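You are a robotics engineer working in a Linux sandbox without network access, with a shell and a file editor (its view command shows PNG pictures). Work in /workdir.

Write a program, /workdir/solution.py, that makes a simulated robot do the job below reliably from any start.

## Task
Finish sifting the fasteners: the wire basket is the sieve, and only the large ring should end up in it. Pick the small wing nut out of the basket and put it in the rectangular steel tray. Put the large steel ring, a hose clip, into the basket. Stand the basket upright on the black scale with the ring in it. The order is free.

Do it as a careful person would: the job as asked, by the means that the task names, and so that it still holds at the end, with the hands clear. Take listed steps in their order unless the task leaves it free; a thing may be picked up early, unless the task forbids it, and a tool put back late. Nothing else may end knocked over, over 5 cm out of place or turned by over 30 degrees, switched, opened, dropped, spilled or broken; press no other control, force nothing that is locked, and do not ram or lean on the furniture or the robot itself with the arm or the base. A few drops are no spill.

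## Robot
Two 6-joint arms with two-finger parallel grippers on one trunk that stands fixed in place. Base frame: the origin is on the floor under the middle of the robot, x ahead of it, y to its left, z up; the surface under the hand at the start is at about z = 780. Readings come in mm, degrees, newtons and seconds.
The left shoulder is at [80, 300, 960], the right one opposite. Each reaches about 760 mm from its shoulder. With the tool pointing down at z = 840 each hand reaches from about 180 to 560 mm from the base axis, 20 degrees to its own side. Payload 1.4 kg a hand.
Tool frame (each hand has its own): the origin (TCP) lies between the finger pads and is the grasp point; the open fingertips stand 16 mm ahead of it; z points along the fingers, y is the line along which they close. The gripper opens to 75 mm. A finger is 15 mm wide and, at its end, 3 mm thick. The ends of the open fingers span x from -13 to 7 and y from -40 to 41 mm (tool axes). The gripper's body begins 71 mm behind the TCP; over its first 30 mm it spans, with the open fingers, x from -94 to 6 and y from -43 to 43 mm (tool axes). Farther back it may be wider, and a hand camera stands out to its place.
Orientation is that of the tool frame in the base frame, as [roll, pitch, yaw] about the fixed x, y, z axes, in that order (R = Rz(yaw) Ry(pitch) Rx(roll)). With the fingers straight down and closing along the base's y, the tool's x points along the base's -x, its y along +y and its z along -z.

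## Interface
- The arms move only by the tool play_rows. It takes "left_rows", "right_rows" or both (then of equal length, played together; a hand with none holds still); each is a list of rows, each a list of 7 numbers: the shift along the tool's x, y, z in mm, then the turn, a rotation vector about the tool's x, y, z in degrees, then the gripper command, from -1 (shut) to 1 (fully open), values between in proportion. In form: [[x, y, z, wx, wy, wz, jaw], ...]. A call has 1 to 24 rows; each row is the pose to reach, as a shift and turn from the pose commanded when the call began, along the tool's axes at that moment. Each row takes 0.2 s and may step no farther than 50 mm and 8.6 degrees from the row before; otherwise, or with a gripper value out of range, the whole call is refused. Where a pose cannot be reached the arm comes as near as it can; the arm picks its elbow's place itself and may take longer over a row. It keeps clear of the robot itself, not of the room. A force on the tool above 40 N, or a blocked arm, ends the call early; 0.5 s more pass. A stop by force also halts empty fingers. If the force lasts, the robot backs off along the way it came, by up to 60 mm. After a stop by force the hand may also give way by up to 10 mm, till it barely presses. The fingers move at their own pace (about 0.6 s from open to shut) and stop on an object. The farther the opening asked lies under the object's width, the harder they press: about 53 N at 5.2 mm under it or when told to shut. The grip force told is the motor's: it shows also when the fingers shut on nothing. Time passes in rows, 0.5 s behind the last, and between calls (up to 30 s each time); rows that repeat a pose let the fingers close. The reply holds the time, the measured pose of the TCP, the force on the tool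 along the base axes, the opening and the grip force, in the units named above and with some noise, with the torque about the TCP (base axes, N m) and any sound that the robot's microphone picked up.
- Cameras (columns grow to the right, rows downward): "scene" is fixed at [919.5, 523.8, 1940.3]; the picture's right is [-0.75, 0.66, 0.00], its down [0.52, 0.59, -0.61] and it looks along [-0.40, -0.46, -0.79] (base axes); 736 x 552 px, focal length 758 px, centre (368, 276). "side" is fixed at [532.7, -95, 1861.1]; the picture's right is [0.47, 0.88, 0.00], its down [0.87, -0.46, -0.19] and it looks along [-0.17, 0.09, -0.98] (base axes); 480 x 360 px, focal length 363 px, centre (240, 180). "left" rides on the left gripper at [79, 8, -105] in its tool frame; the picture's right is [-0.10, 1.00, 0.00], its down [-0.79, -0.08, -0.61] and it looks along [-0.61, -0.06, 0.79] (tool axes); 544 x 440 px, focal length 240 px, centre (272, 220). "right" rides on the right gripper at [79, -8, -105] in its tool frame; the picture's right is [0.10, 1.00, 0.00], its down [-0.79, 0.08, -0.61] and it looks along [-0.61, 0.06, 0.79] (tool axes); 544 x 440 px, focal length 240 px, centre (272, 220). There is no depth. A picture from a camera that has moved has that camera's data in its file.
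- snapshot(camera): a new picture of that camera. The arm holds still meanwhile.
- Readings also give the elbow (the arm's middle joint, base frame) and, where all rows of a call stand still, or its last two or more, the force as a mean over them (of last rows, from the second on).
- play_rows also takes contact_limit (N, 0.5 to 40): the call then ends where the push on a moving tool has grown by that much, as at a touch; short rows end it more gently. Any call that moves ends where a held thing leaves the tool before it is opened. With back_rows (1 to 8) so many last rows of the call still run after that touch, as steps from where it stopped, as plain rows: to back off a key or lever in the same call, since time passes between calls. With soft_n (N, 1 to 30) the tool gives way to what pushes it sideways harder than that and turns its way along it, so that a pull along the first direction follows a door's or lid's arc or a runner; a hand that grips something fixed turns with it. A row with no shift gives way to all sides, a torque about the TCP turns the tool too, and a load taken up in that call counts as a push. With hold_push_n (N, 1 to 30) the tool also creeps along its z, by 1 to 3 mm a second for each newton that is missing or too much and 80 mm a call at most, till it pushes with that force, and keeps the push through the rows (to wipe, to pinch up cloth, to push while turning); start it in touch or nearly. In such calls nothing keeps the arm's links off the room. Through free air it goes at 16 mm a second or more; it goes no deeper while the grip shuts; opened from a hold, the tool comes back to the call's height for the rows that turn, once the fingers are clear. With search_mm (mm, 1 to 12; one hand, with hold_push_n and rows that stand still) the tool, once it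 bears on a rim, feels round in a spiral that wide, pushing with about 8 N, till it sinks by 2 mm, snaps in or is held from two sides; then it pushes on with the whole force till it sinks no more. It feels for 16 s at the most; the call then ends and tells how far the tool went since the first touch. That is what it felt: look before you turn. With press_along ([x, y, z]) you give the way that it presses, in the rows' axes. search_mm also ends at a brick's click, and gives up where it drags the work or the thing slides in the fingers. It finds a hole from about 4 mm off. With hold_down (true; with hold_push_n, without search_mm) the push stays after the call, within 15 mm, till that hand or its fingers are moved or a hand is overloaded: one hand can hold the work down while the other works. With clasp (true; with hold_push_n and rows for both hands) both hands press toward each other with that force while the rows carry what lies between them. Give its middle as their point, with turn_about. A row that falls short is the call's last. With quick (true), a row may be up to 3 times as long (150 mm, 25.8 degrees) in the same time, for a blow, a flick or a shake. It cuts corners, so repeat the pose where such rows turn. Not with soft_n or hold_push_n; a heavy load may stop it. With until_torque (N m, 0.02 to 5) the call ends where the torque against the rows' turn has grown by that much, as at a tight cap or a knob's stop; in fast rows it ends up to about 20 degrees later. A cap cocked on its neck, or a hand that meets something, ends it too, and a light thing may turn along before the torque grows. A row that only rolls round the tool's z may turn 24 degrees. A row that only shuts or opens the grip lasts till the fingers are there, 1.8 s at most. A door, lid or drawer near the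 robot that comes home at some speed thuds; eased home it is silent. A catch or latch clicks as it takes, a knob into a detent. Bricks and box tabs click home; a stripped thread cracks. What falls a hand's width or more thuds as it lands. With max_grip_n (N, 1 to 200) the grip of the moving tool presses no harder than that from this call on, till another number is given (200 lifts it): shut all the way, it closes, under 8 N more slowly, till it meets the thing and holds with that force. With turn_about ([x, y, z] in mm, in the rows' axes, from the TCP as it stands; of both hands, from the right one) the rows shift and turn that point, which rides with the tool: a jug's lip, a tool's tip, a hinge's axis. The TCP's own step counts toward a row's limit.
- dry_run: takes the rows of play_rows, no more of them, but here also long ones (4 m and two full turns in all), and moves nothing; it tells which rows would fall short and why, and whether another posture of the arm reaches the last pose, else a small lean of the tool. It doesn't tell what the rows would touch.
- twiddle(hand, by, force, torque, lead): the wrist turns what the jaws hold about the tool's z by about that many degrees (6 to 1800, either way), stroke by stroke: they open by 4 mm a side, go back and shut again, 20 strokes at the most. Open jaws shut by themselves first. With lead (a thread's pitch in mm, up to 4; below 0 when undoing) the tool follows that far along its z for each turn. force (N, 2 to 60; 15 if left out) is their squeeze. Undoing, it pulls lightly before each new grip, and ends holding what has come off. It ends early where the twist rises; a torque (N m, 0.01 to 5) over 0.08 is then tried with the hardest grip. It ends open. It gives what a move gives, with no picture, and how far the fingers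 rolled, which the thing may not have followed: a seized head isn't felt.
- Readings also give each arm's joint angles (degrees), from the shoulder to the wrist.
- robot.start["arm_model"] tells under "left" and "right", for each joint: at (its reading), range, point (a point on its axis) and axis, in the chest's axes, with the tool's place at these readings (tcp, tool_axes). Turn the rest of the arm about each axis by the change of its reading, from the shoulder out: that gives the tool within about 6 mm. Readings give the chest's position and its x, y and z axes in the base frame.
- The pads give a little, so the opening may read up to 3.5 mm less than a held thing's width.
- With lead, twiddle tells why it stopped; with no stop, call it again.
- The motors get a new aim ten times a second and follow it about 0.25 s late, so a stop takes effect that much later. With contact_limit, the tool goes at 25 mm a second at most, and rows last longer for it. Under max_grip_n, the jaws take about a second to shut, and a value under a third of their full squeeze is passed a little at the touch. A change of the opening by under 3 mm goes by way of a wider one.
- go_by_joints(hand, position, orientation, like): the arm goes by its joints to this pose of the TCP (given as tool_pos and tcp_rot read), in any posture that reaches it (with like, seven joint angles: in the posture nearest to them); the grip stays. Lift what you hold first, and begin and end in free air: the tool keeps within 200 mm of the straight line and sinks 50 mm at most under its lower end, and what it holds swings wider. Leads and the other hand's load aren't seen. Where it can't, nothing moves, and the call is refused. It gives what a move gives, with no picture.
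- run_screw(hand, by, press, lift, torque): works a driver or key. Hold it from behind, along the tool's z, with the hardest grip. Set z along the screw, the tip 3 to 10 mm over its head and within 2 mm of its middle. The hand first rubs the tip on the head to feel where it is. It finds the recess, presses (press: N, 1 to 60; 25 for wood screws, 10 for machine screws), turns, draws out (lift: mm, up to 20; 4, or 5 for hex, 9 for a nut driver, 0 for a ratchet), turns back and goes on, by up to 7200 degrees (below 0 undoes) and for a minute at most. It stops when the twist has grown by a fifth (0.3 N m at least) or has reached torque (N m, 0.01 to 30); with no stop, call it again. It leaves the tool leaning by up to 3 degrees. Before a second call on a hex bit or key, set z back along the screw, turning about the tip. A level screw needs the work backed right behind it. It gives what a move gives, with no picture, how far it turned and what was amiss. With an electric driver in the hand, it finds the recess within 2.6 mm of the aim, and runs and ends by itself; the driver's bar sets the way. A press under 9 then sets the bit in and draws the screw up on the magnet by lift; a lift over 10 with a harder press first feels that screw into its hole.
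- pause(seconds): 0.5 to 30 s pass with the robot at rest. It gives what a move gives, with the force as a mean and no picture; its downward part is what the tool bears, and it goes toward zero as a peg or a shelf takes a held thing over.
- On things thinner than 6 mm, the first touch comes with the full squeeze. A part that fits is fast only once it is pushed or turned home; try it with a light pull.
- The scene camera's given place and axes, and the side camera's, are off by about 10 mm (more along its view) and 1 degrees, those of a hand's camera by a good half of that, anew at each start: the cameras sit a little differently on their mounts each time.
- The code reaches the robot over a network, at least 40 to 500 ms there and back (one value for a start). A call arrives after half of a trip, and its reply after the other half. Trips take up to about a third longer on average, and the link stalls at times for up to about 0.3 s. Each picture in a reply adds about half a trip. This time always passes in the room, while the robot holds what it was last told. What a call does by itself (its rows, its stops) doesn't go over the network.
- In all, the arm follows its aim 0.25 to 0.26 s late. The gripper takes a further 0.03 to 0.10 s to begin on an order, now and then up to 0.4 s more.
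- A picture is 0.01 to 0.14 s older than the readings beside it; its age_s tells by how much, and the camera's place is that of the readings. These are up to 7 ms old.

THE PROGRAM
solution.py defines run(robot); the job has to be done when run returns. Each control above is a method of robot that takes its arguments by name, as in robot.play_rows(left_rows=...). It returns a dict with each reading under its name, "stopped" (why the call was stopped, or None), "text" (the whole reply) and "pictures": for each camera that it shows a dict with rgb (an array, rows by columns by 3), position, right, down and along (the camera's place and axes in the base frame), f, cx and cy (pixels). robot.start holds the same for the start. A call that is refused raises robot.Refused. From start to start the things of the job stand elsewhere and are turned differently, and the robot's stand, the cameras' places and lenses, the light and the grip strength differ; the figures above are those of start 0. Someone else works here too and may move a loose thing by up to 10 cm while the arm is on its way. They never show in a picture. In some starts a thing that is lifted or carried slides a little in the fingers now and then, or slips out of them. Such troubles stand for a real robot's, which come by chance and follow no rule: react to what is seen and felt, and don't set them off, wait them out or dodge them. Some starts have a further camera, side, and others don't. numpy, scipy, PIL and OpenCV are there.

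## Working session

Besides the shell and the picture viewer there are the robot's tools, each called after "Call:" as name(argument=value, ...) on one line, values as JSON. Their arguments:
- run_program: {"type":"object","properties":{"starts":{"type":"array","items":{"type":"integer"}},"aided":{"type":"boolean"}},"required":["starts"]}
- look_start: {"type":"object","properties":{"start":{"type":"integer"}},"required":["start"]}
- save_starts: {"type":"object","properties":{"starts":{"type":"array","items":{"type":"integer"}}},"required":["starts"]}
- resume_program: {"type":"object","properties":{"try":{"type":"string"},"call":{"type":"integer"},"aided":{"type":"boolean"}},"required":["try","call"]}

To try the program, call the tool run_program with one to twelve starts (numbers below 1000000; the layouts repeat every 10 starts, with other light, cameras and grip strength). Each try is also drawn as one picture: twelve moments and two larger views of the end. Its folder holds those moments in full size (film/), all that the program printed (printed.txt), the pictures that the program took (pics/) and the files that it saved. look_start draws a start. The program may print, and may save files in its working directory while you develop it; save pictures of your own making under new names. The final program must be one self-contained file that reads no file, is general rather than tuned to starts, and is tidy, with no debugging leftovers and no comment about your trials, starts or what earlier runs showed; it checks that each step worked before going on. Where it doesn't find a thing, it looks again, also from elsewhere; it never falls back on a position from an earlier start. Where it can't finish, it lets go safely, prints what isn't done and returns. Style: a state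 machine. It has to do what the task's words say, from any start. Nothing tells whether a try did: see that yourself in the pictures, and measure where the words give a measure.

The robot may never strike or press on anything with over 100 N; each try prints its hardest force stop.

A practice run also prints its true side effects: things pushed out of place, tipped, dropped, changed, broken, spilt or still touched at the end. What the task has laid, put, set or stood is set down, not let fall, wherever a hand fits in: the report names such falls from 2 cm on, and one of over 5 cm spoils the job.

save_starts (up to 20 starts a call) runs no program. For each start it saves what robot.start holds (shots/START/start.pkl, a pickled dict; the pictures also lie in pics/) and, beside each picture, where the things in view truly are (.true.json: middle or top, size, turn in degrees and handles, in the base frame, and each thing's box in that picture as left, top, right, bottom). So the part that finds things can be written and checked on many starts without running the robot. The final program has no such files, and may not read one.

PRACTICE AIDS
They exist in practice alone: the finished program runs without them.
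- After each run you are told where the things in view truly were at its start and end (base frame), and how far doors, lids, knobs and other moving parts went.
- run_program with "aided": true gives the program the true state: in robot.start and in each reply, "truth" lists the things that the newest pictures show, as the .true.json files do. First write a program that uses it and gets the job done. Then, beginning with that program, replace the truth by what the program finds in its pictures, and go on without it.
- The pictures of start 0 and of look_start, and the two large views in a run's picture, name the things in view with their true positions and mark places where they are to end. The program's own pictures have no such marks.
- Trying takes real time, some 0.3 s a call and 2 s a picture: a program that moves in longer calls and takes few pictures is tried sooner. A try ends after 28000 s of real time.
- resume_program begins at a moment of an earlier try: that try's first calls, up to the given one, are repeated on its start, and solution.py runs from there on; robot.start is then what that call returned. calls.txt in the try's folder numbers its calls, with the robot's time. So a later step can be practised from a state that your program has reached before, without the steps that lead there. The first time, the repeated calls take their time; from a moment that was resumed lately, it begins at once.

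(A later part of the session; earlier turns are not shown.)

```bash
cd /workdir; python3 -c "
import pickle,json
for s in range(20):
    d=pickle.load(open(f'shots/{s}/start.pkl','rb'))
    t=json.load(open(f'shots/{s}/pics/000_scene.true.json'))
    print(s, list(d['pictures']), d['left_tool_pos'], d['right_tool_pos'], d['chest position'], d['pictures']['scene']['position'],d['pictures']['scene']['f'],d['pictures']['left']['f'],d['pictures']['right']['f'])
    tt = t if isinstance(t,list) else t.get('things',t)
    for x in (tt if isinstance(tt,list) else tt.items()): print('    ',x)
"
```

```text
0 ['scene', 'right', 'left', 'side'] [305.5, 298.2, 1032.2] [238.6, -131.6, 1034.2] [-0.1, -0.1, 960.2] [ 919.5  523.8 1940.3] 758.3 240.4 240.4
     {'name': 'wing nut', 'centre': [450.0, -50.0, 798.0], 'size': [38.0, 12.0, 19.0], 'yaw': -90.0, 'tilt': 0, 'foot_top_z': [788.0, 807.0], 'box': [340, 324, 354, 340]}
     {'name': 'drain tray', 'centre': [501.0, -278.0, 791.0], 'size': [210.0, 160.0, 22.0], 'yaw': 10.0, 'tilt': 0, 'foot_top_z': [780.0, 802.0], 'box': [179, 220, 315, 330]}
     {'name': 'hose clip', 'centre': [322.0, -34.0, 786.0], 'size': [42.0, 49.0, 12.0], 'yaw': -12.0, 'tilt': 0, 'foot_top_z': [780.0, 792.0], 'box': [391, 291, 417, 316]}
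     {'name': 'wire basket', 'centre': [450.0, -50.0, 811.0], 'size': [176.0, 100.0, 63.0], 'yaw': -90.0, 'tilt': 0, 'foot_top_z': [780.0, 843.0], 'box': [300, 279, 394, 378]}
     {'name': 'parts scale pan', 'top': [488.0, 170.0, 798.0], 'size': [146.0, 140.0], 'yaw': -90.0}
     {'name': 'parts scale tare button', 'centre': [384.0, 115.0, 799.0], 'handles': [[384.0, 115.0, 801.0]], 'moves': 'slides', 'axis': [0.0, 0.0, -1.0], 'now': -0.0, 'shut_open': [0.0, 2.0], 'box': [433, 366, 443, 376]}
     {'name': 'parts scale', 'centre': [470.0, 170.0, 789.0], 'size': [170.0, 220.0, 18.0], 'yaw': -90.0, 'tilt': 0, 'foot_top_z': [780.0, 798.0], 'box': [346, 357, 503, 500]}
1 ['scene', 'right', 'left', 'side'] [398.7, 300.8, 885.7] [397.6, -300.9, 884.4] [-0.1, -0.0, 959.9] [ 781.6 -337.1 1555.9] 660.6 240.4 240.4
     {'name': 'wing nut', 'centre': [450.0, 0.0, 798.0], 'size': [38.0, 12.0, 19.0], 'yaw': -90.0, 'tilt': 0, 'foot_top_z': [788.0, 807.0], 'box': [413, 337, 435, 356]}
     {'name': 'drain tray', 'centre': [372.0, -209.0, 791.0], 'size': [210.0, 160.0, 22.0], 'yaw': -174.0, 'tilt': 0, 'foot_top_z': [780.0, 802.0], 'box': [219, 308, 361, 485]}
     {'name': 'hose clip', 'centre': [326.0, -25.0, 786.0], 'size': [42.0, 49.0, 12.0], 'yaw': 17.0, 'tilt': 0, 'foot_top_z': [780.0, 792.0], 'box': [342, 289, 372, 320]}
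     {'name': 'wire basket', 'centre': [450.0, 0.0, 811.0], 'size': [176.0, 100.0, 63.0], 'yaw': -90.0, 'tilt': 0, 'foot_top_z': [780.0, 843.0], 'box': [358, 283, 490, 404]}
     {'name': 'parts scale pan', 'top': [488.0, 220.0, 798.0], 'size': [146.0, 140.0], 'yaw': -90.0}
     {'name': 'parts scale', 'centre': [470.0, 220.0, 789.0], 'size': [170.0, 220.0, 18.0], 'yaw': -90.0, 'tilt': 0, 'foot_top_z': [780.0, 798.0], 'box': [458, 217, 634, 357]}
     {'name': 'parts scale tare button', 'centre': [384.0, 165.0, 799.0], 'handles': [[384.0, 165.0, 801.0]], 'moves': 'slides', 'axis': [0.0, 0.0, -1.0], 'now': -0.0, 'shut_open': [0.0, 2.0], 'box': [472, 257, 484, 267]}
     {'name': 'sooty piston', 'centre': [695.0, 450.0, 819.0], 'size': [57.0, 57.0, 78.0], 'yaw': -50.0, 'tilt': 0, 'foot_top_z': [780.0, 858.0]}
     {'name': 'gudgeon pin', 'centre': [690.0, 510.0, 805.0], 'size': [15.0, 14.0, 50.0], 'yaw': -90.0, 'tilt': 0, 'foot_top_z': [780.0, 830.0]}
     {'name': 'rusty flat bar', 'centre': [818.0, -240.0, 785.0], 'size': [191.0, 26.0, 11.0], 'yaw': -152.0, 'tilt': 0, 'foot_top_z': [780.0, 791.0]}
     {'name': 'rag', 'centre': [658.0, -652.0, 783.0], 'corners': [[761.0, -748.0, 783.0], [753.0, -544.0, 784.0], [547.0, -552.0, 783.0], [556.0, -756.0, 783.0]], 'top_z': 785.0, 'own_corners': [[547.0, -552.0, 783.0], [556.0, -756.0, 783.0], [761.0, -748.0, 783.0], [753.0, -544.0, 784.0]], 'lies_open': 1.0}
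2 ['scene', 'right', 'left', 'side'] [397.2, 300.1, 884.6] [242.7, -129.8, 1036.3] [-0.0, 0.0, 960.0] [ 493.7 -699.  1474.4] 603.4 240.4 240.4
     {'name': 'wing nut', 'centre': [400.0, 0.0, 798.0], 'size': [38.0, 12.0, 19.0], 'yaw': -90.0, 'tilt': 0, 'foot_top_z': [788.0, 807.0], 'box': [450, 266, 460, 285]}
     {'name': 'drain tray', 'centre': [333.0, -258.0, 791.0], 'size': [210.0, 160.0, 22.0], 'yaw': -103.0, 'tilt': 0, 'foot_top_z': [780.0, 802.0], 'box': [266, 318, 450, 485]}
     {'name': 'hose clip', 'centre': [255.0, -47.0, 786.0], 'size': [42.0, 49.0, 12.0], 'yaw': -2.0, 'tilt': 0, 'foot_top_z': [780.0, 792.0], 'box': [348, 269, 374, 294]}
     {'name': 'wire basket', 'centre': [400.0, 0.0, 811.0], 'size': [176.0, 100.0, 63.0], 'yaw': -90.0, 'tilt': 0, 'foot_top_z': [780.0, 843.0], 'box': [414, 218, 497, 321]}
     {'name': 'parts scale pan', 'top': [438.0, 220.0, 798.0], 'size': [146.0, 140.0], 'yaw': -90.0}
     {'name': 'parts scale', 'centre': [420.0, 220.0, 789.0], 'size': [170.0, 220.0, 18.0], 'yaw': -90.0, 'tilt': 0, 'foot_top_z': [780.0, 798.0], 'box': [426, 166, 559, 242]}
     {'name': 'parts scale tare button', 'centre': [334.0, 165.0, 799.0], 'handles': [[334.0, 165.0, 801.0]], 'moves': 'slides', 'axis': [0.0, 0.0, -1.0], 'now': -0.0, 'shut_open': [0.0, 2.0], 'box': [436, 204, 446, 211]}
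     {'name': 'sooty piston', 'centre': [645.0, 450.0, 819.0], 'size': [57.0, 57.0, 78.0], 'yaw': -50.0, 'tilt': 0, 'foot_top_z': [780.0, 858.0], 'box': [610, 123, 652, 172]}
     {'name': 'top spares chest drawer', 'centre': [388.0, 470.0, 537.0], 'handles': [[230.0, 470.0, 552.0]], 'moves': 'slides', 'axis': [-1.0, 0.0, 0.0], 'now': 0.0, 'shut_open': [0.0, 315.0]}
     {'name': 'smallest gear', 'centre': [780.0, 156.0, 825.0], 'size': [82.0, 82.0, 13.0], 'yaw': -62.0, 'tilt': 0, 'foot_top_z': [818.0, 831.0], 'box': [684, 235, 736, 275]}
     {'name': 'largest gear', 'centre': [775.0, 160.0, 786.0], 'size': [105.0, 105.0, 13.0], 'yaw': -80.0, 'tilt': 0, 'foot_top_z': [780.0, 793.0], 'box': [665, 247, 734, 296]}
     {'name': 'small gear', 'centre': [780.0, 157.0, 812.0], 'size': [89.0, 89.0, 13.0], 'yaw': -85.0, 'tilt': 0, 'foot_top_z': [806.0, 818.0], 'box': [679, 244, 736, 283]}
     {'name': 'large gear', 'centre': [781.0, 159.0, 799.0], 'size': [95.0, 95.0, 13.0], 'yaw': -40.0, 'tilt': 0, 'foot_top_z': [793.0, 806.0], 'box': [675, 248, 736, 289]}
3 ['scene', 'right', 'left', 'side'] [247.7, 111.1, 1033.6] [398.5, -299.3, 884.5] [-0.2, -0.1, 960.0] [ 897.2  455.  1508.4] 656.9 240.4 240.4
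     {'name': 'wing nut', 'centre': [500.0, 50.0, 798.0], 'size': [38.0, 12.0, 19.0], 'yaw': -90.0, 'tilt': 0, 'foot_top_z': [788.0, 807.0], 'box': [332, 365, 353, 385]}
     {'name': 'drain tray', 'centre': [464.0, -224.0, 791.0], 'size': [210.0, 160.0, 22.0], 'yaw': -166.0, 'tilt': 0, 'foot_top_z': [780.0, 802.0], 'box': [154, 223, 310, 334]}
     {'name': 'hose clip', 'centre': [375.0, -16.0, 786.0], 'size': [42.0, 49.0, 12.0], 'yaw': -85.0, 'tilt': 0, 'foot_top_z': [780.0, 792.0], 'box': [352, 297, 380, 325]}
     {'name': 'wire basket', 'centre': [500.0, 50.0, 811.0], 'size': [176.0, 100.0, 63.0], 'yaw': -90.0, 'tilt': 0, 'foot_top_z': [780.0, 843.0], 'box': [280, 311, 408, 432]}
     {'name': 'parts scale pan', 'top': [538.0, 270.0, 798.0], 'size': [146.0, 140.0], 'yaw': -90.0}
     {'name': 'parts scale tare button', 'centre': [434.0, 215.0, 799.0], 'handles': [[434.0, 215.0, 801.0]], 'moves': 'slides', 'axis': [0.0, 0.0, -1.0], 'now': -0.0, 'shut_open': [0.0, 2.0], 'box': [461, 405, 475, 417]}
     {'name': 'parts scale', 'centre': [520.0, 270.0, 789.0], 'size': [170.0, 220.0, 18.0], 'yaw': -90.0, 'tilt': 0, 'foot_top_z': [780.0, 798.0], 'box': [358, 394, 566, 552]}
     {'name': 'vice jaw', 'centre': [320.0, -690.0, 850.0], 'moves': 'slides', 'axis': [-1.0, 0.0, 0.0], 'now': 0.0, 'shut_open': [0.0, 80.0], 'box': [82, 77, 159, 162]}
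     {'name': 'rag', 'centre': [708.0, -602.0, 783.0], 'corners': [[811.0, -698.0, 783.0], [803.0, -494.0, 784.0], [597.0, -502.0, 783.0], [606.0, -706.0, 783.0]], 'top_z': 785.0, 'own_corners': [[597.0, -502.0, 783.0], [606.0, -706.0, 783.0], [811.0, -698.0, 783.0], [803.0, -494.0, 784.0]], 'lies_open': 1.0, 'box': [0, 202, 74, 288]}
4 ['scene', 'right', 'left', 'side'] [305.6, 300.1, 1030.7] [249.6, -108.4, 1032.6] [-0.0, -0.0, 959.9] [ 938.9  275.3 1600.8] 724.1 240.4 240.4
     {'name': 'wing nut', 'centre': [450.0, -50.0, 798.0], 'size': [38.0, 12.0, 19.0], 'yaw': -90.0, 'tilt': 0, 'foot_top_z': [788.0, 807.0], 'box': [346, 372, 370, 391]}
     {'name': 'drain tray', 'centre': [493.0, -321.0, 791.0], 'size': [210.0, 160.0, 22.0], 'yaw': 62.0, 'tilt': 0, 'foot_top_z': [780.0, 802.0], 'box': [113, 256, 266, 392]}
     {'name': 'hose clip', 'centre': [294.0, 144.0, 786.0], 'size': [42.0, 49.0, 12.0], 'yaw': -154.0, 'tilt': 0, 'foot_top_z': [780.0, 792.0], 'box': [517, 359, 554, 387]}
     {'name': 'wire basket', 'centre': [450.0, -50.0, 811.0], 'size': [176.0, 100.0, 63.0], 'yaw': -90.0, 'tilt': 0, 'foot_top_z': [780.0, 843.0], 'box': [290, 319, 428, 438]}
     {'name': 'parts scale pan', 'top': [488.0, 170.0, 798.0], 'size': [146.0, 140.0], 'yaw': -90.0}
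     {'name': 'parts scale tare button', 'centre': [384.0, 115.0, 799.0], 'handles': [[384.0, 115.0, 801.0]], 'moves': 'slides', 'axis': [0.0, 0.0, -1.0], 'now': -0.0, 'shut_open': [0.0, 2.0], 'box': [483, 397, 496, 409]}
     {'name': 'parts scale', 'centre': [470.0, 170.0, 789.0], 'size': [170.0, 220.0, 18.0], 'yaw': -90.0, 'tilt': 0, 'foot_top_z': [780.0, 798.0], 'box': [399, 386, 592, 552]}
     {'name': 'sooty piston', 'centre': [695.0, 400.0, 819.0], 'size': [57.0, 57.0, 78.0], 'yaw': -50.0, 'tilt': 0, 'foot_top_z': [780.0, 858.0]}
5 ['scene', 'right', 'left', 'side'] [240.3, 127.9, 1033.9] [397.3, -300.4, 884.3] [-0.2, -0.1, 960.2] [ 208.4  628.4 1574.7] 627.3 240.4 240.4
     {'name': 'wing nut', 'centre': [400.0, 0.0, 798.0], 'size': [38.0, 12.0, 19.0], 'yaw': -90.0, 'tilt': 0, 'foot_top_z': [788.0, 807.0], 'box': [327, 329, 336, 348]}
     {'name': 'drain tray', 'centre': [438.0, -259.0, 791.0], 'size': [210.0, 160.0, 22.0], 'yaw': -97.0, 'tilt': 0, 'foot_top_z': [780.0, 802.0], 'box': [285, 193, 368, 282]}
     {'name': 'hose clip', 'centre': [252.0, 161.0, 786.0], 'size': [42.0, 49.0, 12.0], 'yaw': -22.0, 'tilt': 0, 'foot_top_z': [780.0, 792.0], 'box': [387, 430, 417, 466]}
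     {'name': 'wire basket', 'centre': [400.0, 0.0, 811.0], 'size': [176.0, 100.0, 63.0], 'yaw': -90.0, 'tilt': 0, 'foot_top_z': [780.0, 843.0], 'box': [288, 281, 368, 384]}
     {'name': 'parts scale pan', 'top': [438.0, 220.0, 798.0], 'size': [146.0, 140.0], 'yaw': -90.0}
     {'name': 'parts scale tare button', 'centre': [334.0, 165.0, 799.0], 'handles': [[334.0, 165.0, 801.0]], 'moves': 'slides', 'axis': [0.0, 0.0, -1.0], 'now': -0.0, 'shut_open': [0.0, 2.0], 'box': [341, 429, 354, 441]}
     {'name': 'parts scale', 'centre': [420.0, 220.0, 789.0], 'size': [170.0, 220.0, 18.0], 'yaw': -90.0, 'tilt': 0, 'foot_top_z': [780.0, 798.0], 'box': [183, 396, 365, 532]}
     {'name': 'rusty flat bar', 'centre': [768.0, -240.0, 785.0], 'size': [191.0, 26.0, 11.0], 'yaw': -152.0, 'tilt': 0, 'foot_top_z': [780.0, 791.0], 'box': [148, 209, 232, 234]}
     {'name': 'pale bristled brush', 'centre': [793.0, -274.0, 841.0], 'size': [189.0, 42.0, 12.0], 'yaw': 54.0, 'tilt': 1, 'foot_top_z': [834.0, 847.0], 'box': [123, 169, 214, 213]}
     {'name': 'dark bristled brush', 'centre': [815.0, -401.0, 786.0], 'size': [189.0, 42.0, 12.0], 'yaw': 163.0, 'tilt': 0, 'foot_top_z': [780.0, 792.0], 'box': [160, 160, 234, 193]}
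     {'name': 'rag', 'centre': [608.0, -652.0, 783.0], 'corners': [[711.0, -748.0, 783.0], [703.0, -544.0, 784.0], [497.0, -552.0, 783.0], [506.0, -756.0, 783.0]], 'top_z': 785.0, 'own_corners': [[497.0, -552.0, 783.0], [506.0, -756.0, 783.0], [711.0, -748.0, 783.0], [703.0, -544.0, 784.0]], 'lies_open': 1.0, 'box': [264, 100, 366, 151]}
6 ['scene', 'right', 'left', 'side'] [303.2, 300.3, 1031.8] [237.0, -136.9, 1033.4] [-0.1, 0.0, 960.0] [ 850.2 -210.  1653.3] 720.1 240.4 240.4
     {'name': 'wing nut', 'centre': [450.0, 0.0, 798.0], 'size': [38.0, 12.0, 19.0], 'yaw': -90.0, 'tilt': 0, 'foot_top_z': [788.0, 807.0], 'box': [399, 361, 426, 378]}
     {'name': 'drain tray', 'centre': [396.0, -302.0, 791.0], 'size': [210.0, 160.0, 22.0], 'yaw': -95.0, 'tilt': 0, 'foot_top_z': [780.0, 802.0], 'box': [87, 335, 272, 490]}
     {'name': 'hose clip', 'centre': [358.0, -64.0, 786.0], 'size': [42.0, 49.0, 12.0], 'yaw': 84.0, 'tilt': 0, 'foot_top_z': [780.0, 792.0], 'box': [328, 316, 358, 350]}
     {'name': 'wire basket', 'centre': [450.0, 0.0, 811.0], 'size': [176.0, 100.0, 63.0], 'yaw': -90.0, 'tilt': 0, 'foot_top_z': [780.0, 843.0], 'box': [340, 312, 487, 423]}
     {'name': 'parts scale pan', 'top': [488.0, 220.0, 798.0], 'size': [146.0, 140.0], 'yaw': -90.0}
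     {'name': 'parts scale tare button', 'centre': [384.0, 165.0, 799.0], 'handles': [[384.0, 165.0, 801.0]], 'moves': 'slides', 'axis': [0.0, 0.0, -1.0], 'now': -0.0, 'shut_open': [0.0, 2.0], 'box': [495, 288, 508, 299]}
     {'name': 'parts scale', 'centre': [470.0, 220.0, 789.0], 'size': [170.0, 220.0, 18.0], 'yaw': -90.0, 'tilt': 0, 'foot_top_z': [780.0, 798.0], 'box': [480, 257, 659, 418]}
7 ['scene', 'right', 'left', 'side'] [305.8, 299.8, 1032.1] [285.7, -173.6, 1032.8] [0.1, -0.1, 959.9] [  692.  -1124.   1670.1] 758.3 240.4 240.4
     {'name': 'wing nut', 'centre': [450.0, -50.0, 798.0], 'size': [38.0, 12.0, 19.0], 'yaw': -90.0, 'tilt': 0, 'foot_top_z': [788.0, 807.0], 'box': [408, 266, 416, 282]}
     {'name': 'drain tray', 'centre': [520.0, -326.0, 791.0], 'size': [210.0, 160.0, 22.0], 'yaw': 42.0, 'tilt': 0, 'foot_top_z': [780.0, 802.0], 'box': [328, 336, 494, 447]}
     {'name': 'hose clip', 'centre': [299.0, 51.0, 786.0], 'size': [42.0, 49.0, 12.0], 'yaw': 37.0, 'tilt': 0, 'foot_top_z': [780.0, 792.0], 'box': [341, 227, 363, 244]}
     {'name': 'wire basket', 'centre': [450.0, -50.0, 811.0], 'size': [176.0, 100.0, 63.0], 'yaw': -90.0, 'tilt': 0, 'foot_top_z': [780.0, 843.0], 'box': [376, 226, 448, 309]}
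     {'name': 'parts scale pan', 'top': [488.0, 170.0, 798.0], 'size': [146.0, 140.0], 'yaw': -90.0}
     {'name': 'parts scale tare button', 'centre': [384.0, 115.0, 799.0], 'handles': [[384.0, 115.0, 801.0]], 'moves': 'slides', 'axis': [0.0, 0.0, -1.0], 'now': -0.0, 'shut_open': [0.0, 2.0], 'box': [398, 217, 406, 223]}
     {'name': 'parts scale', 'centre': [470.0, 170.0, 789.0], 'size': [170.0, 220.0, 18.0], 'yaw': -90.0, 'tilt': 0, 'foot_top_z': [780.0, 798.0], 'box': [389, 186, 508, 247]}
8 ['scene', 'right', 'left', 'side'] [306.0, 302.4, 1033.2] [240.5, -126.6, 1033.5] [-0.2, -0.1, 959.9] [ 893.7   27.7 1662.3] 712.5 240.4 240.4
     {'name': 'wing nut', 'centre': [500.0, -50.0, 798.0], 'size': [38.0, 12.0, 19.0], 'yaw': -90.0, 'tilt': 0, 'foot_top_z': [788.0, 807.0], 'box': [348, 394, 376, 410]}
     {'name': 'drain tray', 'centre': [442.0, -304.0, 791.0], 'size': [210.0, 160.0, 22.0], 'yaw': -1.0, 'tilt': 0, 'foot_top_z': [780.0, 802.0], 'box': [105, 255, 270, 409]}
     {'name': 'hose clip', 'centre': [391.0, -117.0, 786.0], 'size': [42.0, 49.0, 12.0], 'yaw': 132.0, 'tilt': 0, 'foot_top_z': [780.0, 792.0], 'box': [315, 309, 350, 342]}
     {'name': 'wire basket', 'centre': [500.0, -50.0, 811.0], 'size': [176.0, 100.0, 63.0], 'yaw': -90.0, 'tilt': 0, 'foot_top_z': [780.0, 843.0], 'box': [287, 347, 436, 451]}
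     {'name': 'parts scale pan', 'top': [538.0, 170.0, 798.0], 'size': [146.0, 140.0], 'yaw': -90.0}
     {'name': 'parts scale tare button', 'centre': [434.0, 115.0, 799.0], 'handles': [[434.0, 115.0, 801.0]], 'moves': 'slides', 'axis': [0.0, 0.0, -1.0], 'now': -0.0, 'shut_open': [0.0, 2.0], 'box': [488, 373, 501, 386]}
< truncated lines 89-100 >
...1, 328, 454, 473]}
     {'name': 'hose clip', 'centre': [322.0, -34.0, 786.0], 'size': [42.0, 49.0, 12.0], 'yaw': -12.0, 'tilt': 0, 'foot_top_z': [780.0, 792.0], 'box': [344, 245, 372, 266]}
     {'name': 'wire basket', 'centre': [450.0, -50.0, 811.0], 'size': [176.0, 100.0, 63.0], 'yaw': -90.0, 'tilt': 0, 'foot_top_z': [780.0, 843.0], 'box': [367, 227, 467, 328]}
     {'name': 'parts scale pan', 'top': [488.0, 170.0, 798.0], 'size': [146.0, 140.0], 'yaw': -90.0}
     {'name': 'parts scale tare button', 'centre': [384.0, 115.0, 799.0], 'handles': [[384.0, 115.0, 801.0]], 'moves': 'slides', 'axis': [0.0, 0.0, -1.0], 'now': -0.0, 'shut_open': [0.0, 2.0], 'box': [429, 215, 439, 222]}
     {'name': 'parts scale', 'centre': [470.0, 170.0, 789.0], 'size': [170.0, 220.0, 18.0], 'yaw': -90.0, 'tilt': 0, 'foot_top_z': [780.0, 798.0], 'box': [418, 183, 562, 268]}
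11 ['scene', 'right', 'left', 'side'] [398.5, 299.4, 884.8] [397.7, -299.4, 884.3] [-0.1, 0.1, 960.2] [ 892.2  289.  1488.7] 644.5 240.4 240.4
     {'name': 'wing nut', 'centre': [450.0, 0.0, 798.0], 'size': [38.0, 12.0, 19.0], 'yaw': -90.0, 'tilt': 0, 'foot_top_z': [788.0, 807.0], 'box': [324, 376, 348, 394]}
     {'name': 'drain tray', 'centre': [372.0, -209.0, 791.0], 'size': [210.0, 160.0, 22.0], 'yaw': -174.0, 'tilt': 0, 'foot_top_z': [780.0, 802.0], 'box': [163, 241, 322, 362]}
     {'name': 'hose clip', 'centre': [326.0, -25.0, 786.0], 'size': [42.0, 49.0, 12.0], 'yaw': 17.0, 'tilt': 0, 'foot_top_z': [780.0, 792.0], 'box': [347, 313, 382, 338]}
     {'name': 'wire basket', 'centre': [450.0, 0.0, 811.0], 'size': [176.0, 100.0, 63.0], 'yaw': -90.0, 'tilt': 0, 'foot_top_z': [780.0, 843.0], 'box': [265, 325, 406, 439]}
     {'name': 'parts scale pan', 'top': [488.0, 220.0, 798.0], 'size': [146.0, 140.0], 'yaw': -90.0}
     {'name': 'parts scale', 'centre': [470.0, 220.0, 789.0], 'size': [170.0, 220.0, 18.0], 'yaw': -90.0, 'tilt': 0, 'foot_top_z': [780.0, 798.0], 'box': [385, 381, 568, 552]}
     {'name': 'parts scale tare button', 'centre': [384.0, 165.0, 799.0], 'handles': [[384.0, 165.0, 801.0]], 'moves': 'slides', 'axis': [0.0, 0.0, -1.0], 'now': -0.0, 'shut_open': [0.0, 2.0], 'box': [462, 391, 476, 403]}
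     {'name': 'rusty flat bar', 'centre': [818.0, -240.0, 785.0], 'size': [191.0, 26.0, 11.0], 'yaw': -152.0, 'tilt': 0, 'foot_top_z': [780.0, 791.0], 'box': [0, 463, 34, 547]}
     {'name': 'rag', 'centre': [658.0, -652.0, 783.0], 'corners': [[761.0, -748.0, 783.0], [753.0, -544.0, 784.0], [547.0, -552.0, 783.0], [556.0, -756.0, 783.0]], 'top_z': 785.0, 'own_corners': [[547.0, -552.0, 783.0], [556.0, -756.0, 783.0], [761.0, -748.0, 783.0], [753.0, -544.0, 784.0]], 'lies_open': 1.0, 'box': [0, 297, 7, 305]}
12 ['scene', 'right', 'left', 'side'] [249.0, 110.0, 1032.5] [396.5, -302.5, 884.4] [0.1, -0.1, 959.9] [ 752.4  483.8 1435.8] 659.9 240.4 240.4
     {'name': 'wing nut', 'centre': [400.0, 0.0, 798.0], 'size': [38.0, 12.0, 19.0], 'yaw': -90.0, 'tilt': 0, 'foot_top_z': [788.0, 807.0], 'box': [296, 355, 316, 377]}
     {'name': 'drain tray', 'centre': [333.0, -258.0, 791.0], 'size': [210.0, 160.0, 22.0], 'yaw': -103.0, 'tilt': 0, 'foot_top_z': [780.0, 802.0], 'box': [163, 210, 309, 316]}
     {'name': 'hose clip', 'centre': [255.0, -47.0, 786.0], 'size': [42.0, 49.0, 12.0], 'yaw': -2.0, 'tilt': 0, 'foot_top_z': [780.0, 792.0], 'box': [344, 292, 379, 319]}
     {'name': 'wire basket', 'centre': [400.0, 0.0, 811.0], 'size': [176.0, 100.0, 63.0], 'yaw': -90.0, 'tilt': 0, 'foot_top_z': [780.0, 843.0], 'box': [241, 298, 371, 425]}
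     {'name': 'parts scale pan', 'top': [438.0, 220.0, 798.0], 'size': [146.0, 140.0], 'yaw': -90.0}
     {'name': 'parts scale tare button', 'centre': [334.0, 165.0, 799.0], 'handles': [[334.0, 165.0, 801.0]], 'moves': 'slides', 'axis': [0.0, 0.0, -1.0], 'now': -0.0, 'shut_open': [0.0, 2.0], 'box': [428, 404, 443, 417]}
     {'name': 'parts scale', 'centre': [420.0, 220.0, 789.0], 'size': [170.0, 220.0, 18.0], 'yaw': -90.0, 'tilt': 0, 'foot_top_z': [780.0, 798.0], 'box': [301, 393, 537, 552]}
     {'name': 'rusty flat bar', 'centre': [768.0, -240.0, 785.0], 'size': [191.0, 26.0, 11.0], 'yaw': -152.0, 'tilt': 0, 'foot_top_z': [780.0, 791.0], 'box': [0, 367, 11, 386]}
     {'name': 'rag', 'centre': [608.0, -652.0, 783.0], 'corners': [[711.0, -748.0, 783.0], [703.0, -544.0, 784.0], [497.0, -552.0, 783.0], [506.0, -756.0, 783.0]], 'top_z': 785.0, 'own_corners': [[497.0, -552.0, 783.0], [506.0, -756.0, 783.0], [711.0, -748.0, 783.0], [703.0, -544.0, 784.0]], 'lies_open': 1.0, 'box': [0, 187, 55, 256]}
13 ['scene', 'right', 'left', 'side'] [247.2, 113.7, 1033.2] [247.7, -117.3, 1032.7] [-0.2, -0.0, 959.8] [ 310.8 -725.5 1452. ] 660.4 240.4 240.4
     {'name': 'wing nut', 'centre': [500.0, 50.0, 798.0], 'size': [38.0, 12.0, 19.0], 'yaw': -90.0, 'tilt': 0, 'foot_top_z': [788.0, 807.0], 'box': [447, 286, 457, 306]}
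     {'name': 'drain tray', 'centre': [464.0, -224.0, 791.0], 'size': [210.0, 160.0, 22.0], 'yaw': -167.0, 'tilt': 0, 'foot_top_z': [780.0, 802.0], 'box': [365, 373, 576, 521]}
     {'name': 'hose clip', 'centre': [375.0, -16.0, 786.0], 'size': [42.0, 49.0, 12.0], 'yaw': -85.0, 'tilt': 0, 'foot_top_z': [780.0, 792.0], 'box': [360, 326, 394, 350]}
     {'name': 'wire basket', 'centre': [500.0, 50.0, 811.0], 'size': [176.0, 100.0, 63.0], 'yaw': -90.0, 'tilt': 0, 'foot_top_z': [780.0, 843.0], 'box': [414, 241, 496, 337]}
     {'name': 'parts scale pan', 'top': [538.0, 270.0, 798.0], 'size': [146.0, 140.0], 'yaw': -90.0}
     {'name': 'parts scale tare button', 'centre': [434.0, 215.0, 799.0], 'handles': [[434.0, 215.0, 801.0]], 'moves': 'slides', 'axis': [0.0, 0.0, -1.0], 'now': -0.0, 'shut_open': [0.0, 2.0], 'box': [392, 236, 402, 243]}
     {'name': 'parts scale', 'centre': [520.0, 270.0, 789.0], 'size': [170.0, 220.0, 18.0], 'yaw': -90.0, 'tilt': 0, 'foot_top_z': [780.0, 798.0], 'box': [376, 195, 508, 253]}
14 ['scene', 'right', 'left', 'side'] [305.9, 300.3, 1031.8] [287.4, -168.3, 1032.7] [0.1, -0.0, 960.0] [ 912.3 -103.8 1714.5] 744.3 240.4 240.4
     {'name': 'wing nut', 'centre': [450.0, -50.0, 798.0], 'size': [38.0, 12.0, 19.0], 'yaw': -90.0, 'tilt': 0, 'foot_top_z': [788.0, 807.0], 'box': [393, 403, 421, 415]}
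     {'name': 'drain tray', 'centre': [493.0, -321.0, 791.0], 'size': [210.0, 160.0, 22.0], 'yaw': 62.0, 'tilt': 0, 'foot_top_z': [780.0, 802.0], 'box': [99, 352, 300, 525]}
     {'name': 'hose clip', 'centre': [294.0, 144.0, 786.0], 'size': [42.0, 49.0, 12.0], 'yaw': -154.0, 'tilt': 0, 'foot_top_z': [780.0, 792.0], 'box': [518, 303, 552, 332]}
     {'name': 'wire basket', 'centre': [450.0, -50.0, 811.0], 'size': [176.0, 100.0, 63.0], 'yaw': -90.0, 'tilt': 0, 'foot_top_z': [780.0, 843.0], 'box': [340, 363, 479, 446]}
     {'name': 'parts scale pan', 'top': [488.0, 170.0, 798.0], 'size': [146.0, 140.0], 'yaw': -90.0}
     {'name': 'parts scale tare button', 'centre': [384.0, 115.0, 799.0], 'handles': [[384.0, 115.0, 801.0]], 'moves': 'slides', 'axis': [0.0, 0.0, -1.0], 'now': -0.0, 'shut_open': [0.0, 2.0], 'box': [518, 360, 531, 371]}
     {'name': 'parts scale', 'centre': [470.0, 170.0, 789.0], 'size': [170.0, 220.0, 18.0], 'yaw': -90.0, 'tilt': 0, 'foot_top_z': [780.0, 798.0], 'box': [502, 351, 651, 507]}
15 ['scene', 'right', 'left', 'side'] [242.5, 127.6, 1033.5] [397.0, -299.6, 884.3] [-0.2, 0.1, 959.8] [ 635.9  455.6 1628.6] 649.8 240.4 240.4
     {'name': 'wing nut', 'centre': [400.0, 0.0, 798.0], 'size': [38.0, 12.0, 19.0], 'yaw': -90.0, 'tilt': 0, 'foot_top_z': [788.0, 807.0], 'box': [313, 331, 328, 350]}
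     {'name': 'drain tray', 'centre': [438.0, -259.0, 791.0], 'size': [210.0, 160.0, 22.0], 'yaw': -97.0, 'tilt': 0, 'foot_top_z': [780.0, 802.0], 'box': [149, 188, 285, 309]}
     {'name': 'hose clip', 'centre': [252.0, 161.0, 786.0], 'size': [42.0, 49.0, 12.0], 'yaw': -22.0, 'tilt': 0, 'foot_top_z': [780.0, 792.0], 'box': [452, 356, 482, 390]}
     {'name': 'wire basket', 'centre': [400.0, 0.0, 811.0], 'size': [176.0, 100.0, 63.0], 'yaw': -90.0, 'tilt': 0, 'foot_top_z': [780.0, 843.0], 'box': [266, 276, 375, 398]}
     {'name': 'parts scale pan', 'top': [438.0, 220.0, 798.0], 'size': [146.0, 140.0], 'yaw': -90.0}
     {'name': 'parts scale tare button', 'centre': [334.0, 165.0, 799.0], 'handles': [[334.0, 165.0, 801.0]], 'moves': 'slides', 'axis': [0.0, 0.0, -1.0], 'now': -0.0, 'shut_open': [0.0, 2.0], 'box': [419, 394, 432, 407]}
     {'name': 'parts scale', 'centre': [420.0, 220.0, 789.0], 'size': [170.0, 220.0, 18.0], 'yaw': -90.0, 'tilt': 0, 'foot_top_z': [780.0, 798.0], 'box': [300, 382, 500, 552]}
     {'name': 'rusty flat bar', 'centre': [768.0, -240.0, 785.0], 'size': [191.0, 26.0, 11.0], 'yaw': -152.0, 'tilt': 0, 'foot_top_z': [780.0, 791.0], 'box': [0, 306, 76, 384]}
     {'name': 'pale bristled brush', 'centre': [793.0, -274.0, 841.0], 'size': [189.0, 42.0, 12.0], 'yaw': 54.0, 'tilt': 1, 'foot_top_z': [834.0, 847.0], 'box': [0, 277, 9, 308]}
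     {'name': 'dark bristled brush', 'centre': [815.0, -401.0, 786.0], 'size': [189.0, 42.0, 12.0], 'yaw': 163.0, 'tilt': 0, 'foot_top_z': [780.0, 792.0], 'box': [5, 273, 28, 301]}
     {'name': 'rag', 'centre': [608.0, -652.0, 783.0], 'corners': [[711.0, -748.0, 783.0], [703.0, -544.0, 784.0], [497.0, -552.0, 783.0], [506.0, -756.0, 783.0]], 'top_z': 785.0, 'own_corners': [[497.0, -552.0, 783.0], [506.0, -756.0, 783.0], [711.0, -748.0, 783.0], [703.0, -544.0, 784.0]], 'lies_open': 1.0, 'box': [0, 110, 116, 217]}
16 ['scene', 'right', 'left', 'side'] [303.2, 300.1, 1032.2] [238.1, -132.9, 1034.2] [-0.1, 0.2, 959.9] [ 766.  -304.  1683.6] 656.6 240.4 240.4
     {'name': 'wing nut', 'centre': [450.0, 0.0, 798.0], 'size': [38.0, 12.0, 19.0], 'yaw': -90.0, 'tilt': 0, 'foot_top_z': [788.0, 807.0], 'box': [430, 327, 451, 343]}
     {'name': 'drain tray', 'centre': [396.0, -302.0, 791.0], 'size': [210.0, 160.0, 22.0], 'yaw': -95.0, 'tilt': 0, 'foot_top_z': [780.0, 802.0], 'box': [150, 330, 332, 493]}
     {'name': 'hose clip', 'centre': [358.0, -64.0, 786.0], 'size': [42.0, 49.0, 12.0], 'yaw': 84.0, 'tilt': 0, 'foot_top_z': [780.0, 792.0], 'box': [356, 297, 387, 328]}
     {'name': 'wire basket', 'centre': [450.0, 0.0, 811.0], 'size': [176.0, 100.0, 63.0], 'yaw': -90.0, 'tilt': 0, 'foot_top_z': [780.0, 843.0], 'box': [379, 278, 505, 388]}
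     {'name': 'parts scale pan', 'top': [488.0, 220.0, 798.0], 'size': [146.0, 140.0], 'yaw': -90.0}
     {'name': 'parts scale tare button', 'centre': [384.0, 165.0, 799.0], 'handles': [[384.0, 165.0, 801.0]], 'moves': 'slides', 'axis': [0.0, 0.0, -1.0], 'now': -0.0, 'shut_open': [0.0, 2.0], 'box': [496, 249, 508, 259]}
     {'name': 'parts scale', 'centre': [470.0, 220.0, 789.0], 'size': [170.0, 220.0, 18.0], 'yaw': -90.0, 'tilt': 0, 'foot_top_z': [780.0, 798.0], 'box': [482, 212, 647, 357]}
17 ['scene', 'right', 'left', 'side'] [305.8, 300.3, 1032.0] [248.4, -115.1, 1032.8] [-0.2, -0.1, 960.1] [ 844.6  677.1 1915.6] 758.3 240.4 240.4
     {'name': 'wing nut', 'centre': [450.0, -50.0, 798.0], 'size': [38.0, 12.0, 19.0], 'yaw': -90.0, 'tilt': 0, 'foot_top_z': [788.0, 807.0], 'box': [342, 343, 353, 359]}
     {'name': 'drain tray', 'centre': [520.0, -326.0, 791.0], 'size': [210.0, 160.0, 22.0], 'yaw': 42.0, 'tilt': 0, 'foot_top_z': [780.0, 802.0], 'box': [191, 229, 304, 321]}
     {'name': 'hose clip', 'centre': [299.0, 51.0, 786.0], 'size': [42.0, 49.0, 12.0], 'yaw': 37.0, 'tilt': 0, 'foot_top_z': [780.0, 792.0], 'box': [430, 350, 459, 371]}
     {'name': 'wire basket', 'centre': [450.0, -50.0, 811.0], 'size': [176.0, 100.0, 63.0], 'yaw': -90.0, 'tilt': 0, 'foot_top_z': [780.0, 843.0], 'box': [306, 300, 391, 395]}
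     {'name': 'parts scale pan', 'top': [488.0, 170.0, 798.0], 'size': [146.0, 140.0], 'yaw': -90.0}
     {'name': 'parts scale tare button', 'centre': [384.0, 115.0, 799.0], 'handles': [[384.0, 115.0, 801.0]], 'moves': 'slides', 'axis': [0.0, 0.0, -1.0], 'now': -0.0, 'shut_open': [0.0, 2.0], 'box': [422, 396, 433, 406]}
     {'name': 'parts scale', 'centre': [470.0, 170.0, 789.0], 'size': [170.0, 220.0, 18.0], 'yaw': -90.0, 'tilt': 0, 'foot_top_z': [780.0, 798.0], 'box': [326, 387, 482, 519]}
18 ['scene', 'right', 'left', 'side'] [305.7, 299.7, 1033.4] [269.9, -194.4, 1033.6] [0.0, 0.0, 960.1] [ 885.2 -145.2 1663. ] 758.3 240.4 240.4
     {'name': 'wing nut', 'centre': [500.0, -50.0, 798.0], 'size': [38.0, 12.0, 19.0], 'yaw': -90.0, 'tilt': 0, 'foot_top_z': [788.0, 807.0], 'box': [355, 400, 386, 415]}
     {'name': 'drain tray', 'centre': [442.0, -304.0, 791.0], 'size': [210.0, 160.0, 22.0], 'yaw': -1.0, 'tilt': 0, 'foot_top_z': [780.0, 802.0], 'box': [83, 311, 231, 489]}
     {'name': 'hose clip', 'centre': [391.0, -117.0, 786.0], 'size': [42.0, 49.0, 12.0], 'yaw': 132.0, 'tilt': 0, 'foot_top_z': [780.0, 792.0], 'box': [286, 324, 326, 357]}
     {'name': 'wire basket', 'centre': [500.0, -50.0, 811.0], 'size': [176.0, 100.0, 63.0], 'yaw': -90.0, 'tilt': 0, 'foot_top_z': [780.0, 843.0], 'box': [294, 351, 450, 457]}
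     {'name': 'parts scale pan', 'top': [538.0, 170.0, 798.0], 'size': [146.0, 140.0], 'yaw': -90.0}
     {'name': 'parts scale tare button', 'centre': [434.0, 115.0, 799.0], 'handles': [[434.0, 115.0, 801.0]], 'moves': 'slides', 'axis': [0.0, 0.0, -1.0], 'now': -0.0, 'shut_open': [0.0, 2.0], 'box': [479, 333, 493, 346]}
     {'name': 'parts scale', 'centre': [520.0, 170.0, 789.0], 'size': [170.0, 220.0, 18.0], 'yaw': -90.0, 'tilt': 0, 'foot_top_z': [780.0, 798.0], 'box': [462, 312, 639, 489]}
19 ['scene', 'right', 'left', 'side'] [306.4, 300.4, 1032.1] [236.1, -137.7, 1033.2] [0.1, -0.2, 960.2] [ 848.7 -616.1 1425.3] 617.4 240.4 240.4
     {'name': 'wing nut', 'centre': [500.0, -50.0, 798.0], 'size': [38.0, 12.0, 19.0], 'yaw': -90.0, 'tilt': 0, 'foot_top_z': [788.0, 807.0], 'box': [436, 303, 452, 322]}
     {'name': 'drain tray', 'centre': [454.0, -299.0, 791.0], 'size': [210.0, 160.0, 22.0], 'yaw': 89.0, 'tilt': 0, 'foot_top_z': [780.0, 802.0], 'box': [195, 325, 399, 492]}
     {'name': 'hose clip', 'centre': [381.0, -92.0, 786.0], 'size': [42.0, 49.0, 12.0], 'yaw': -75.0, 'tilt': 0, 'foot_top_z': [780.0, 792.0], 'box': [345, 289, 380, 311]}
     {'name': 'wire basket', 'centre': [500.0, -50.0, 811.0], 'size': [176.0, 100.0, 63.0], 'yaw': -90.0, 'tilt': 0, 'foot_top_z': [780.0, 843.0], 'box': [387, 253, 500, 362]}
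     {'name': 'parts scale pan', 'top': [538.0, 170.0, 798.0], 'size': [146.0, 140.0], 'yaw': -90.0}
     {'name': 'parts scale tare button', 'centre': [434.0, 115.0, 799.0], 'handles': [[434.0, 115.0, 801.0]], 'moves': 'slides', 'axis': [0.0, 0.0, -1.0], 'now': -0.0, 'shut_open': [0.0, 2.0], 'box': [463, 240, 474, 248]}
     {'name': 'parts scale', 'centre': [520.0, 170.0, 789.0], 'size': [170.0, 220.0, 18.0], 'yaw': -90.0, 'tilt': 0, 'foot_top_z': [780.0, 798.0], 'box': [451, 207, 612, 304]}
```

```bash
cd /workdir; mkdir -p view; cat > mont.py <<'E'
import cv2, numpy as np, sys
def mont(files, out, cols=3, scale=1.0):
    ims=[cv2.imread(f) if isinstance(f,str) else f for f in files]
    ims=[cv2.resize(i,None,fx=scale,fy=scale,interpolation=cv2.INTER_AREA if scale<1 else cv2.INTER_CUBIC) if scale!=1 else i for i in ims]
    h=max(i.shape[0] for i in ims); w=max(i.shape[1] for i in ims)
    rows=(len(ims)+cols-1)//cols
    M=np.zeros((rows*h,cols*w,3),np.uint8)
    for k,i in enumerate(ims):
        if i.ndim==2: i=cv2.cvtColor(i,cv2.COLOR_GRAY2BGR)
        M[(k//cols)*h:(k//cols)*h+i.shape[0],(k%cols)*w:(k%cols)*w+i.shape[1]]=i
    cv2.imwrite(out,M)
if __name__=='__main__':
    mont(sys.argv[4:],sys.argv[1],int(sys.argv[2]),float(sys.argv[3]))
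E
python3 mont.py view/a.png 3 0.85 shots/{1,2,3,4,6,8}/pics/000_scene.png
python3 -c "
import pickle,json
for s in range(10):
    t=json.load(open(f'shots/{s}/pics/000_scene.true.json'))
    print(s,[(x['name'][:6],x['centre'][:2],x['yaw']) for x in t['things'] if x['name'] in ('wing nut','drain tray','hose clip','wire basket','parts scale')])
"
```

```text
0 [('wing n', [450.0, -50.0], -90.0), ('drain ', [501.0, -278.0], 10.0), ('hose c', [322.0, -34.0], -12.0), ('wire b', [450.0, -50.0], -90.0), ('parts ', [470.0, 170.0], -90.0)]
1 [('wing n', [450.0, 0.0], -90.0), ('drain ', [372.0, -209.0], -174.0), ('hose c', [326.0, -25.0], 17.0), ('wire b', [450.0, 0.0], -90.0), ('parts ', [470.0, 220.0], -90.0)]
2 [('wing n', [400.0, 0.0], -90.0), ('drain ', [333.0, -258.0], -103.0), ('hose c', [255.0, -47.0], -2.0), ('wire b', [400.0, 0.0], -90.0), ('parts ', [420.0, 220.0], -90.0)]
3 [('wing n', [500.0, 50.0], -90.0), ('drain ', [464.0, -224.0], -166.0), ('hose c', [375.0, -16.0], -85.0), ('wire b', [500.0, 50.0], -90.0), ('parts ', [520.0, 270.0], -90.0)]
4 [('wing n', [450.0, -50.0], -90.0), ('drain ', [493.0, -321.0], 62.0), ('hose c', [294.0, 144.0], -154.0), ('wire b', [450.0, -50.0], -90.0), ('parts ', [470.0, 170.0], -90.0)]
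5 [('wing n', [400.0, 0.0], -90.0), ('drain ', [438.0, -259.0], -97.0), ('hose c', [252.0, 161.0], -22.0), ('wire b', [400.0, 0.0], -90.0), ('parts ', [420.0, 220.0], -90.0)]
6 [('wing n', [450.0, 0.0], -90.0), ('drain ', [396.0, -302.0], -95.0), ('hose c', [358.0, -64.0], 84.0), ('wire b', [450.0, 0.0], -90.0), ('parts ', [470.0, 220.0], -90.0)]
7 [('wing n', [450.0, -50.0], -90.0), ('drain ', [520.0, -326.0], 42.0), ('hose c', [299.0, 51.0], 37.0), ('wire b', [450.0, -50.0], -90.0), ('parts ', [470.0, 170.0], -90.0)]
8 [('wing n', [500.0, -50.0], -90.0), ('drain ', [442.0, -304.0], -1.0), ('hose c', [391.0, -117.0], 132.0), ('wire b', [500.0, -50.0], -90.0), ('parts ', [520.0, 170.0], -90.0)]
9 [('wing n', [500.0, -50.0], -90.0), ('drain ', [454.0, -299.0], 89.0), ('hose c', [381.0, -92.0], -75.0), ('wire b', [500.0, -50.0], -90.0), ('parts ', [520.0, 170.0], -90.0)]
```

View /workdir/view/a.png

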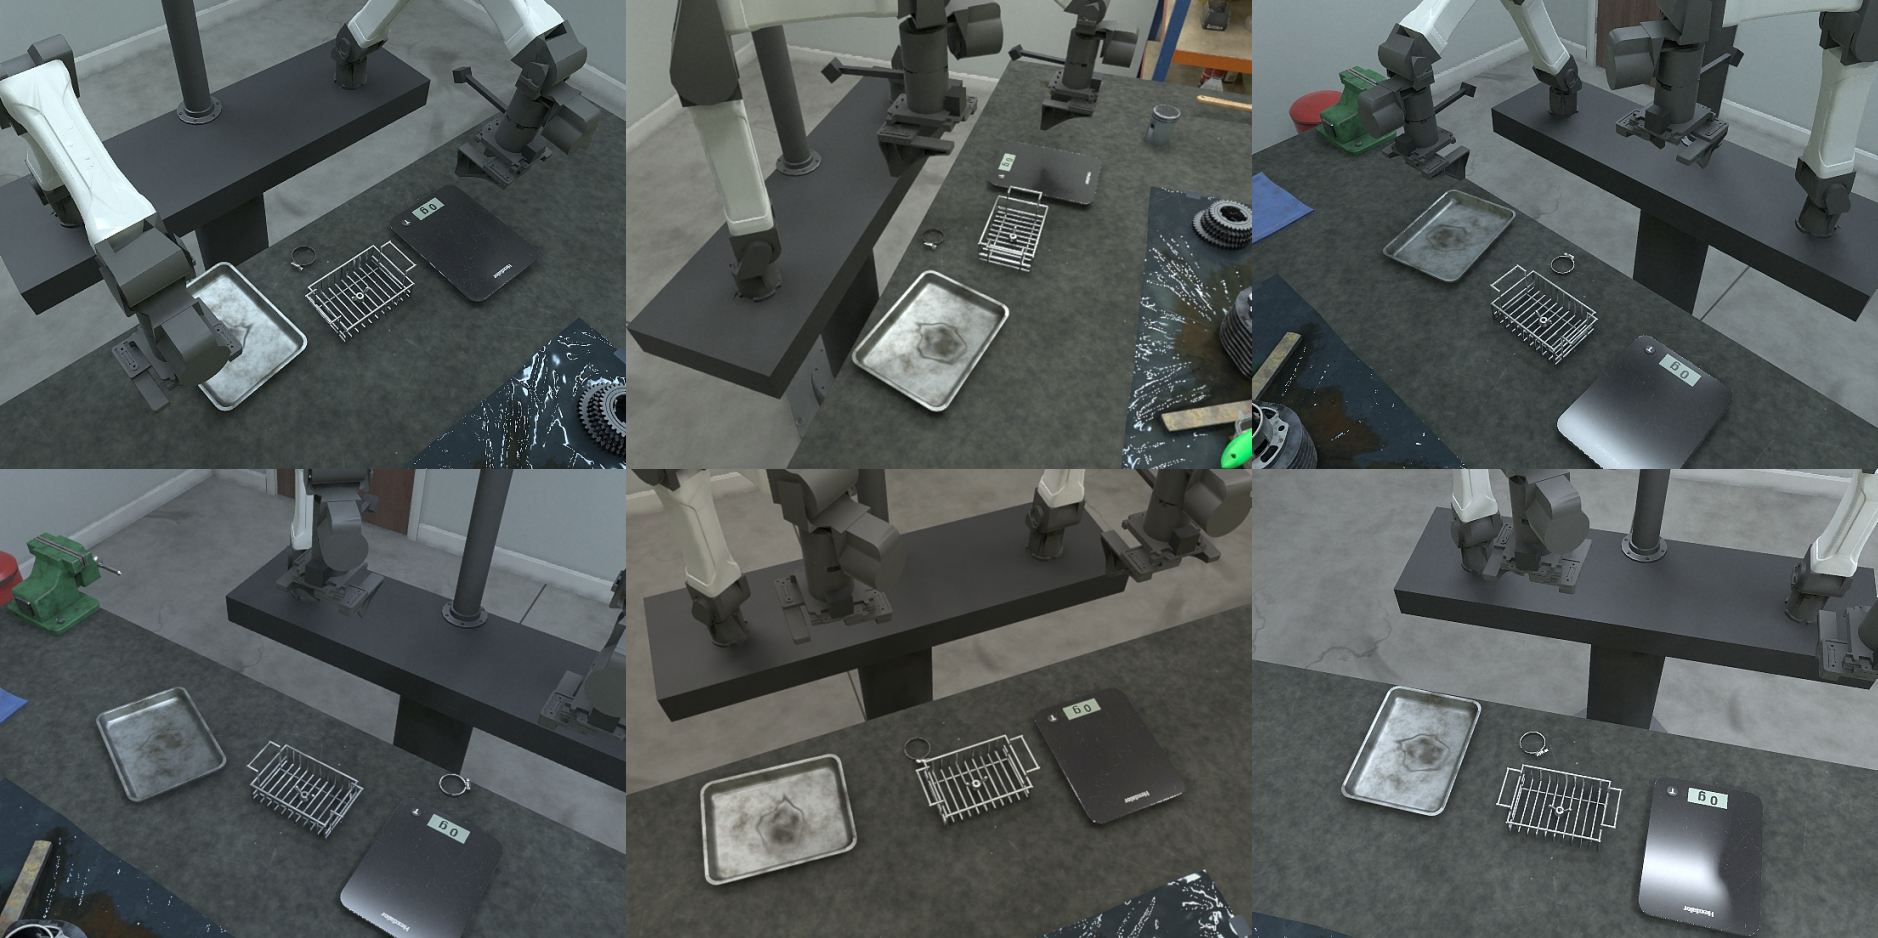

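```bash
cd /workdir; cat > solution.py <<'E'
import numpy as np, pickle, time
from scipy.spatial.transform import Rotation as Rot
def pose(r,h):
    return np.array(r[h+'_tool_pos'],float), Rot.from_euler('xyz',r[h+'_tcp_rot'],degrees=True).as_matrix()
def down(yaw,pitch=0):
    return Rot.from_euler('z',yaw,degrees=True).as_matrix()@np.diag([-1.,1,-1])@Rot.from_euler('y',pitch,degrees=True).as_matrix()
def run(robot):
    print([a for a in dir(robot) if not a.startswith('_')])
    last=robot.start
    cmd={h:pose(last,h) for h in ('left','right')}
    log=[]
    def move(h,p,R,jaw,step=30):
        nonlocal last
        p0,R0=cmd[h]
        d=R0.T@(np.array(p)-p0); w=Rot.from_matrix(R0.T@R).as_rotvec(degrees=True)
        n=int(max(np.linalg.norm(d)/step,np.linalg.norm(w)/7,1))+1
        rows=[[*(d*k/n),*(w*k/n),jaw] for k in range(1,n+1)]
        rows+= [rows[-1]]*2
        last=robot.play_rows(**{h+'_rows':[[float(x) for x in r] for r in rows]})
        cmd[h]=(np.array(p,float),R)
        pm,Rm=pose(last,h)
        print('t',last['time_s'],'cmd',p,'err',np.round(pm-p,1),np.round(Rot.from_matrix(Rm@R.T).as_rotvec(degrees=True),1),'F',last[h+'_force'],last[h+'_joint angles'],last[h+'_opening'],last['stopped'],list(last['pictures']))
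    def snap(c):
        r=robot.snapshot(camera=c); log.append(r); return r
    move('right',[400,-50,950],down(0),1)
    print(last['text'])
    r=snap('right'); print(r['text'])
    move('right',[450,-50,890],down(0),1); snap('right'); snap('scene')
    move('right',[450,-50,890],down(90),1); snap('right'); snap('scene'); snap('side')
    move('right',[450,-50,870],down(90),0); snap('right')
    move('right',[450,-50,870],down(90),-1); snap('right')
    move('right',[450,0,870],down(90),1); snap('right')
    move('right',[480,-20,870],down(45),1); snap('right')
    move('right',[500,-50,870],down(0),1); snap('right')
    move('right',[322,-34,880],down(0),1); snap('right')
    move('right',[322,-34,830],down(90),1); snap('right')
    move('right',[322,-34,900],down(90),1); snap('right')
    move('right',[500,-278,900],down(0),1); snap('right')
    move('left',[480,170,900],down(0),1); snap('left')
    pickle.dump(log,open('log.pkl','wb'))
E
```

```text
(no output)
```

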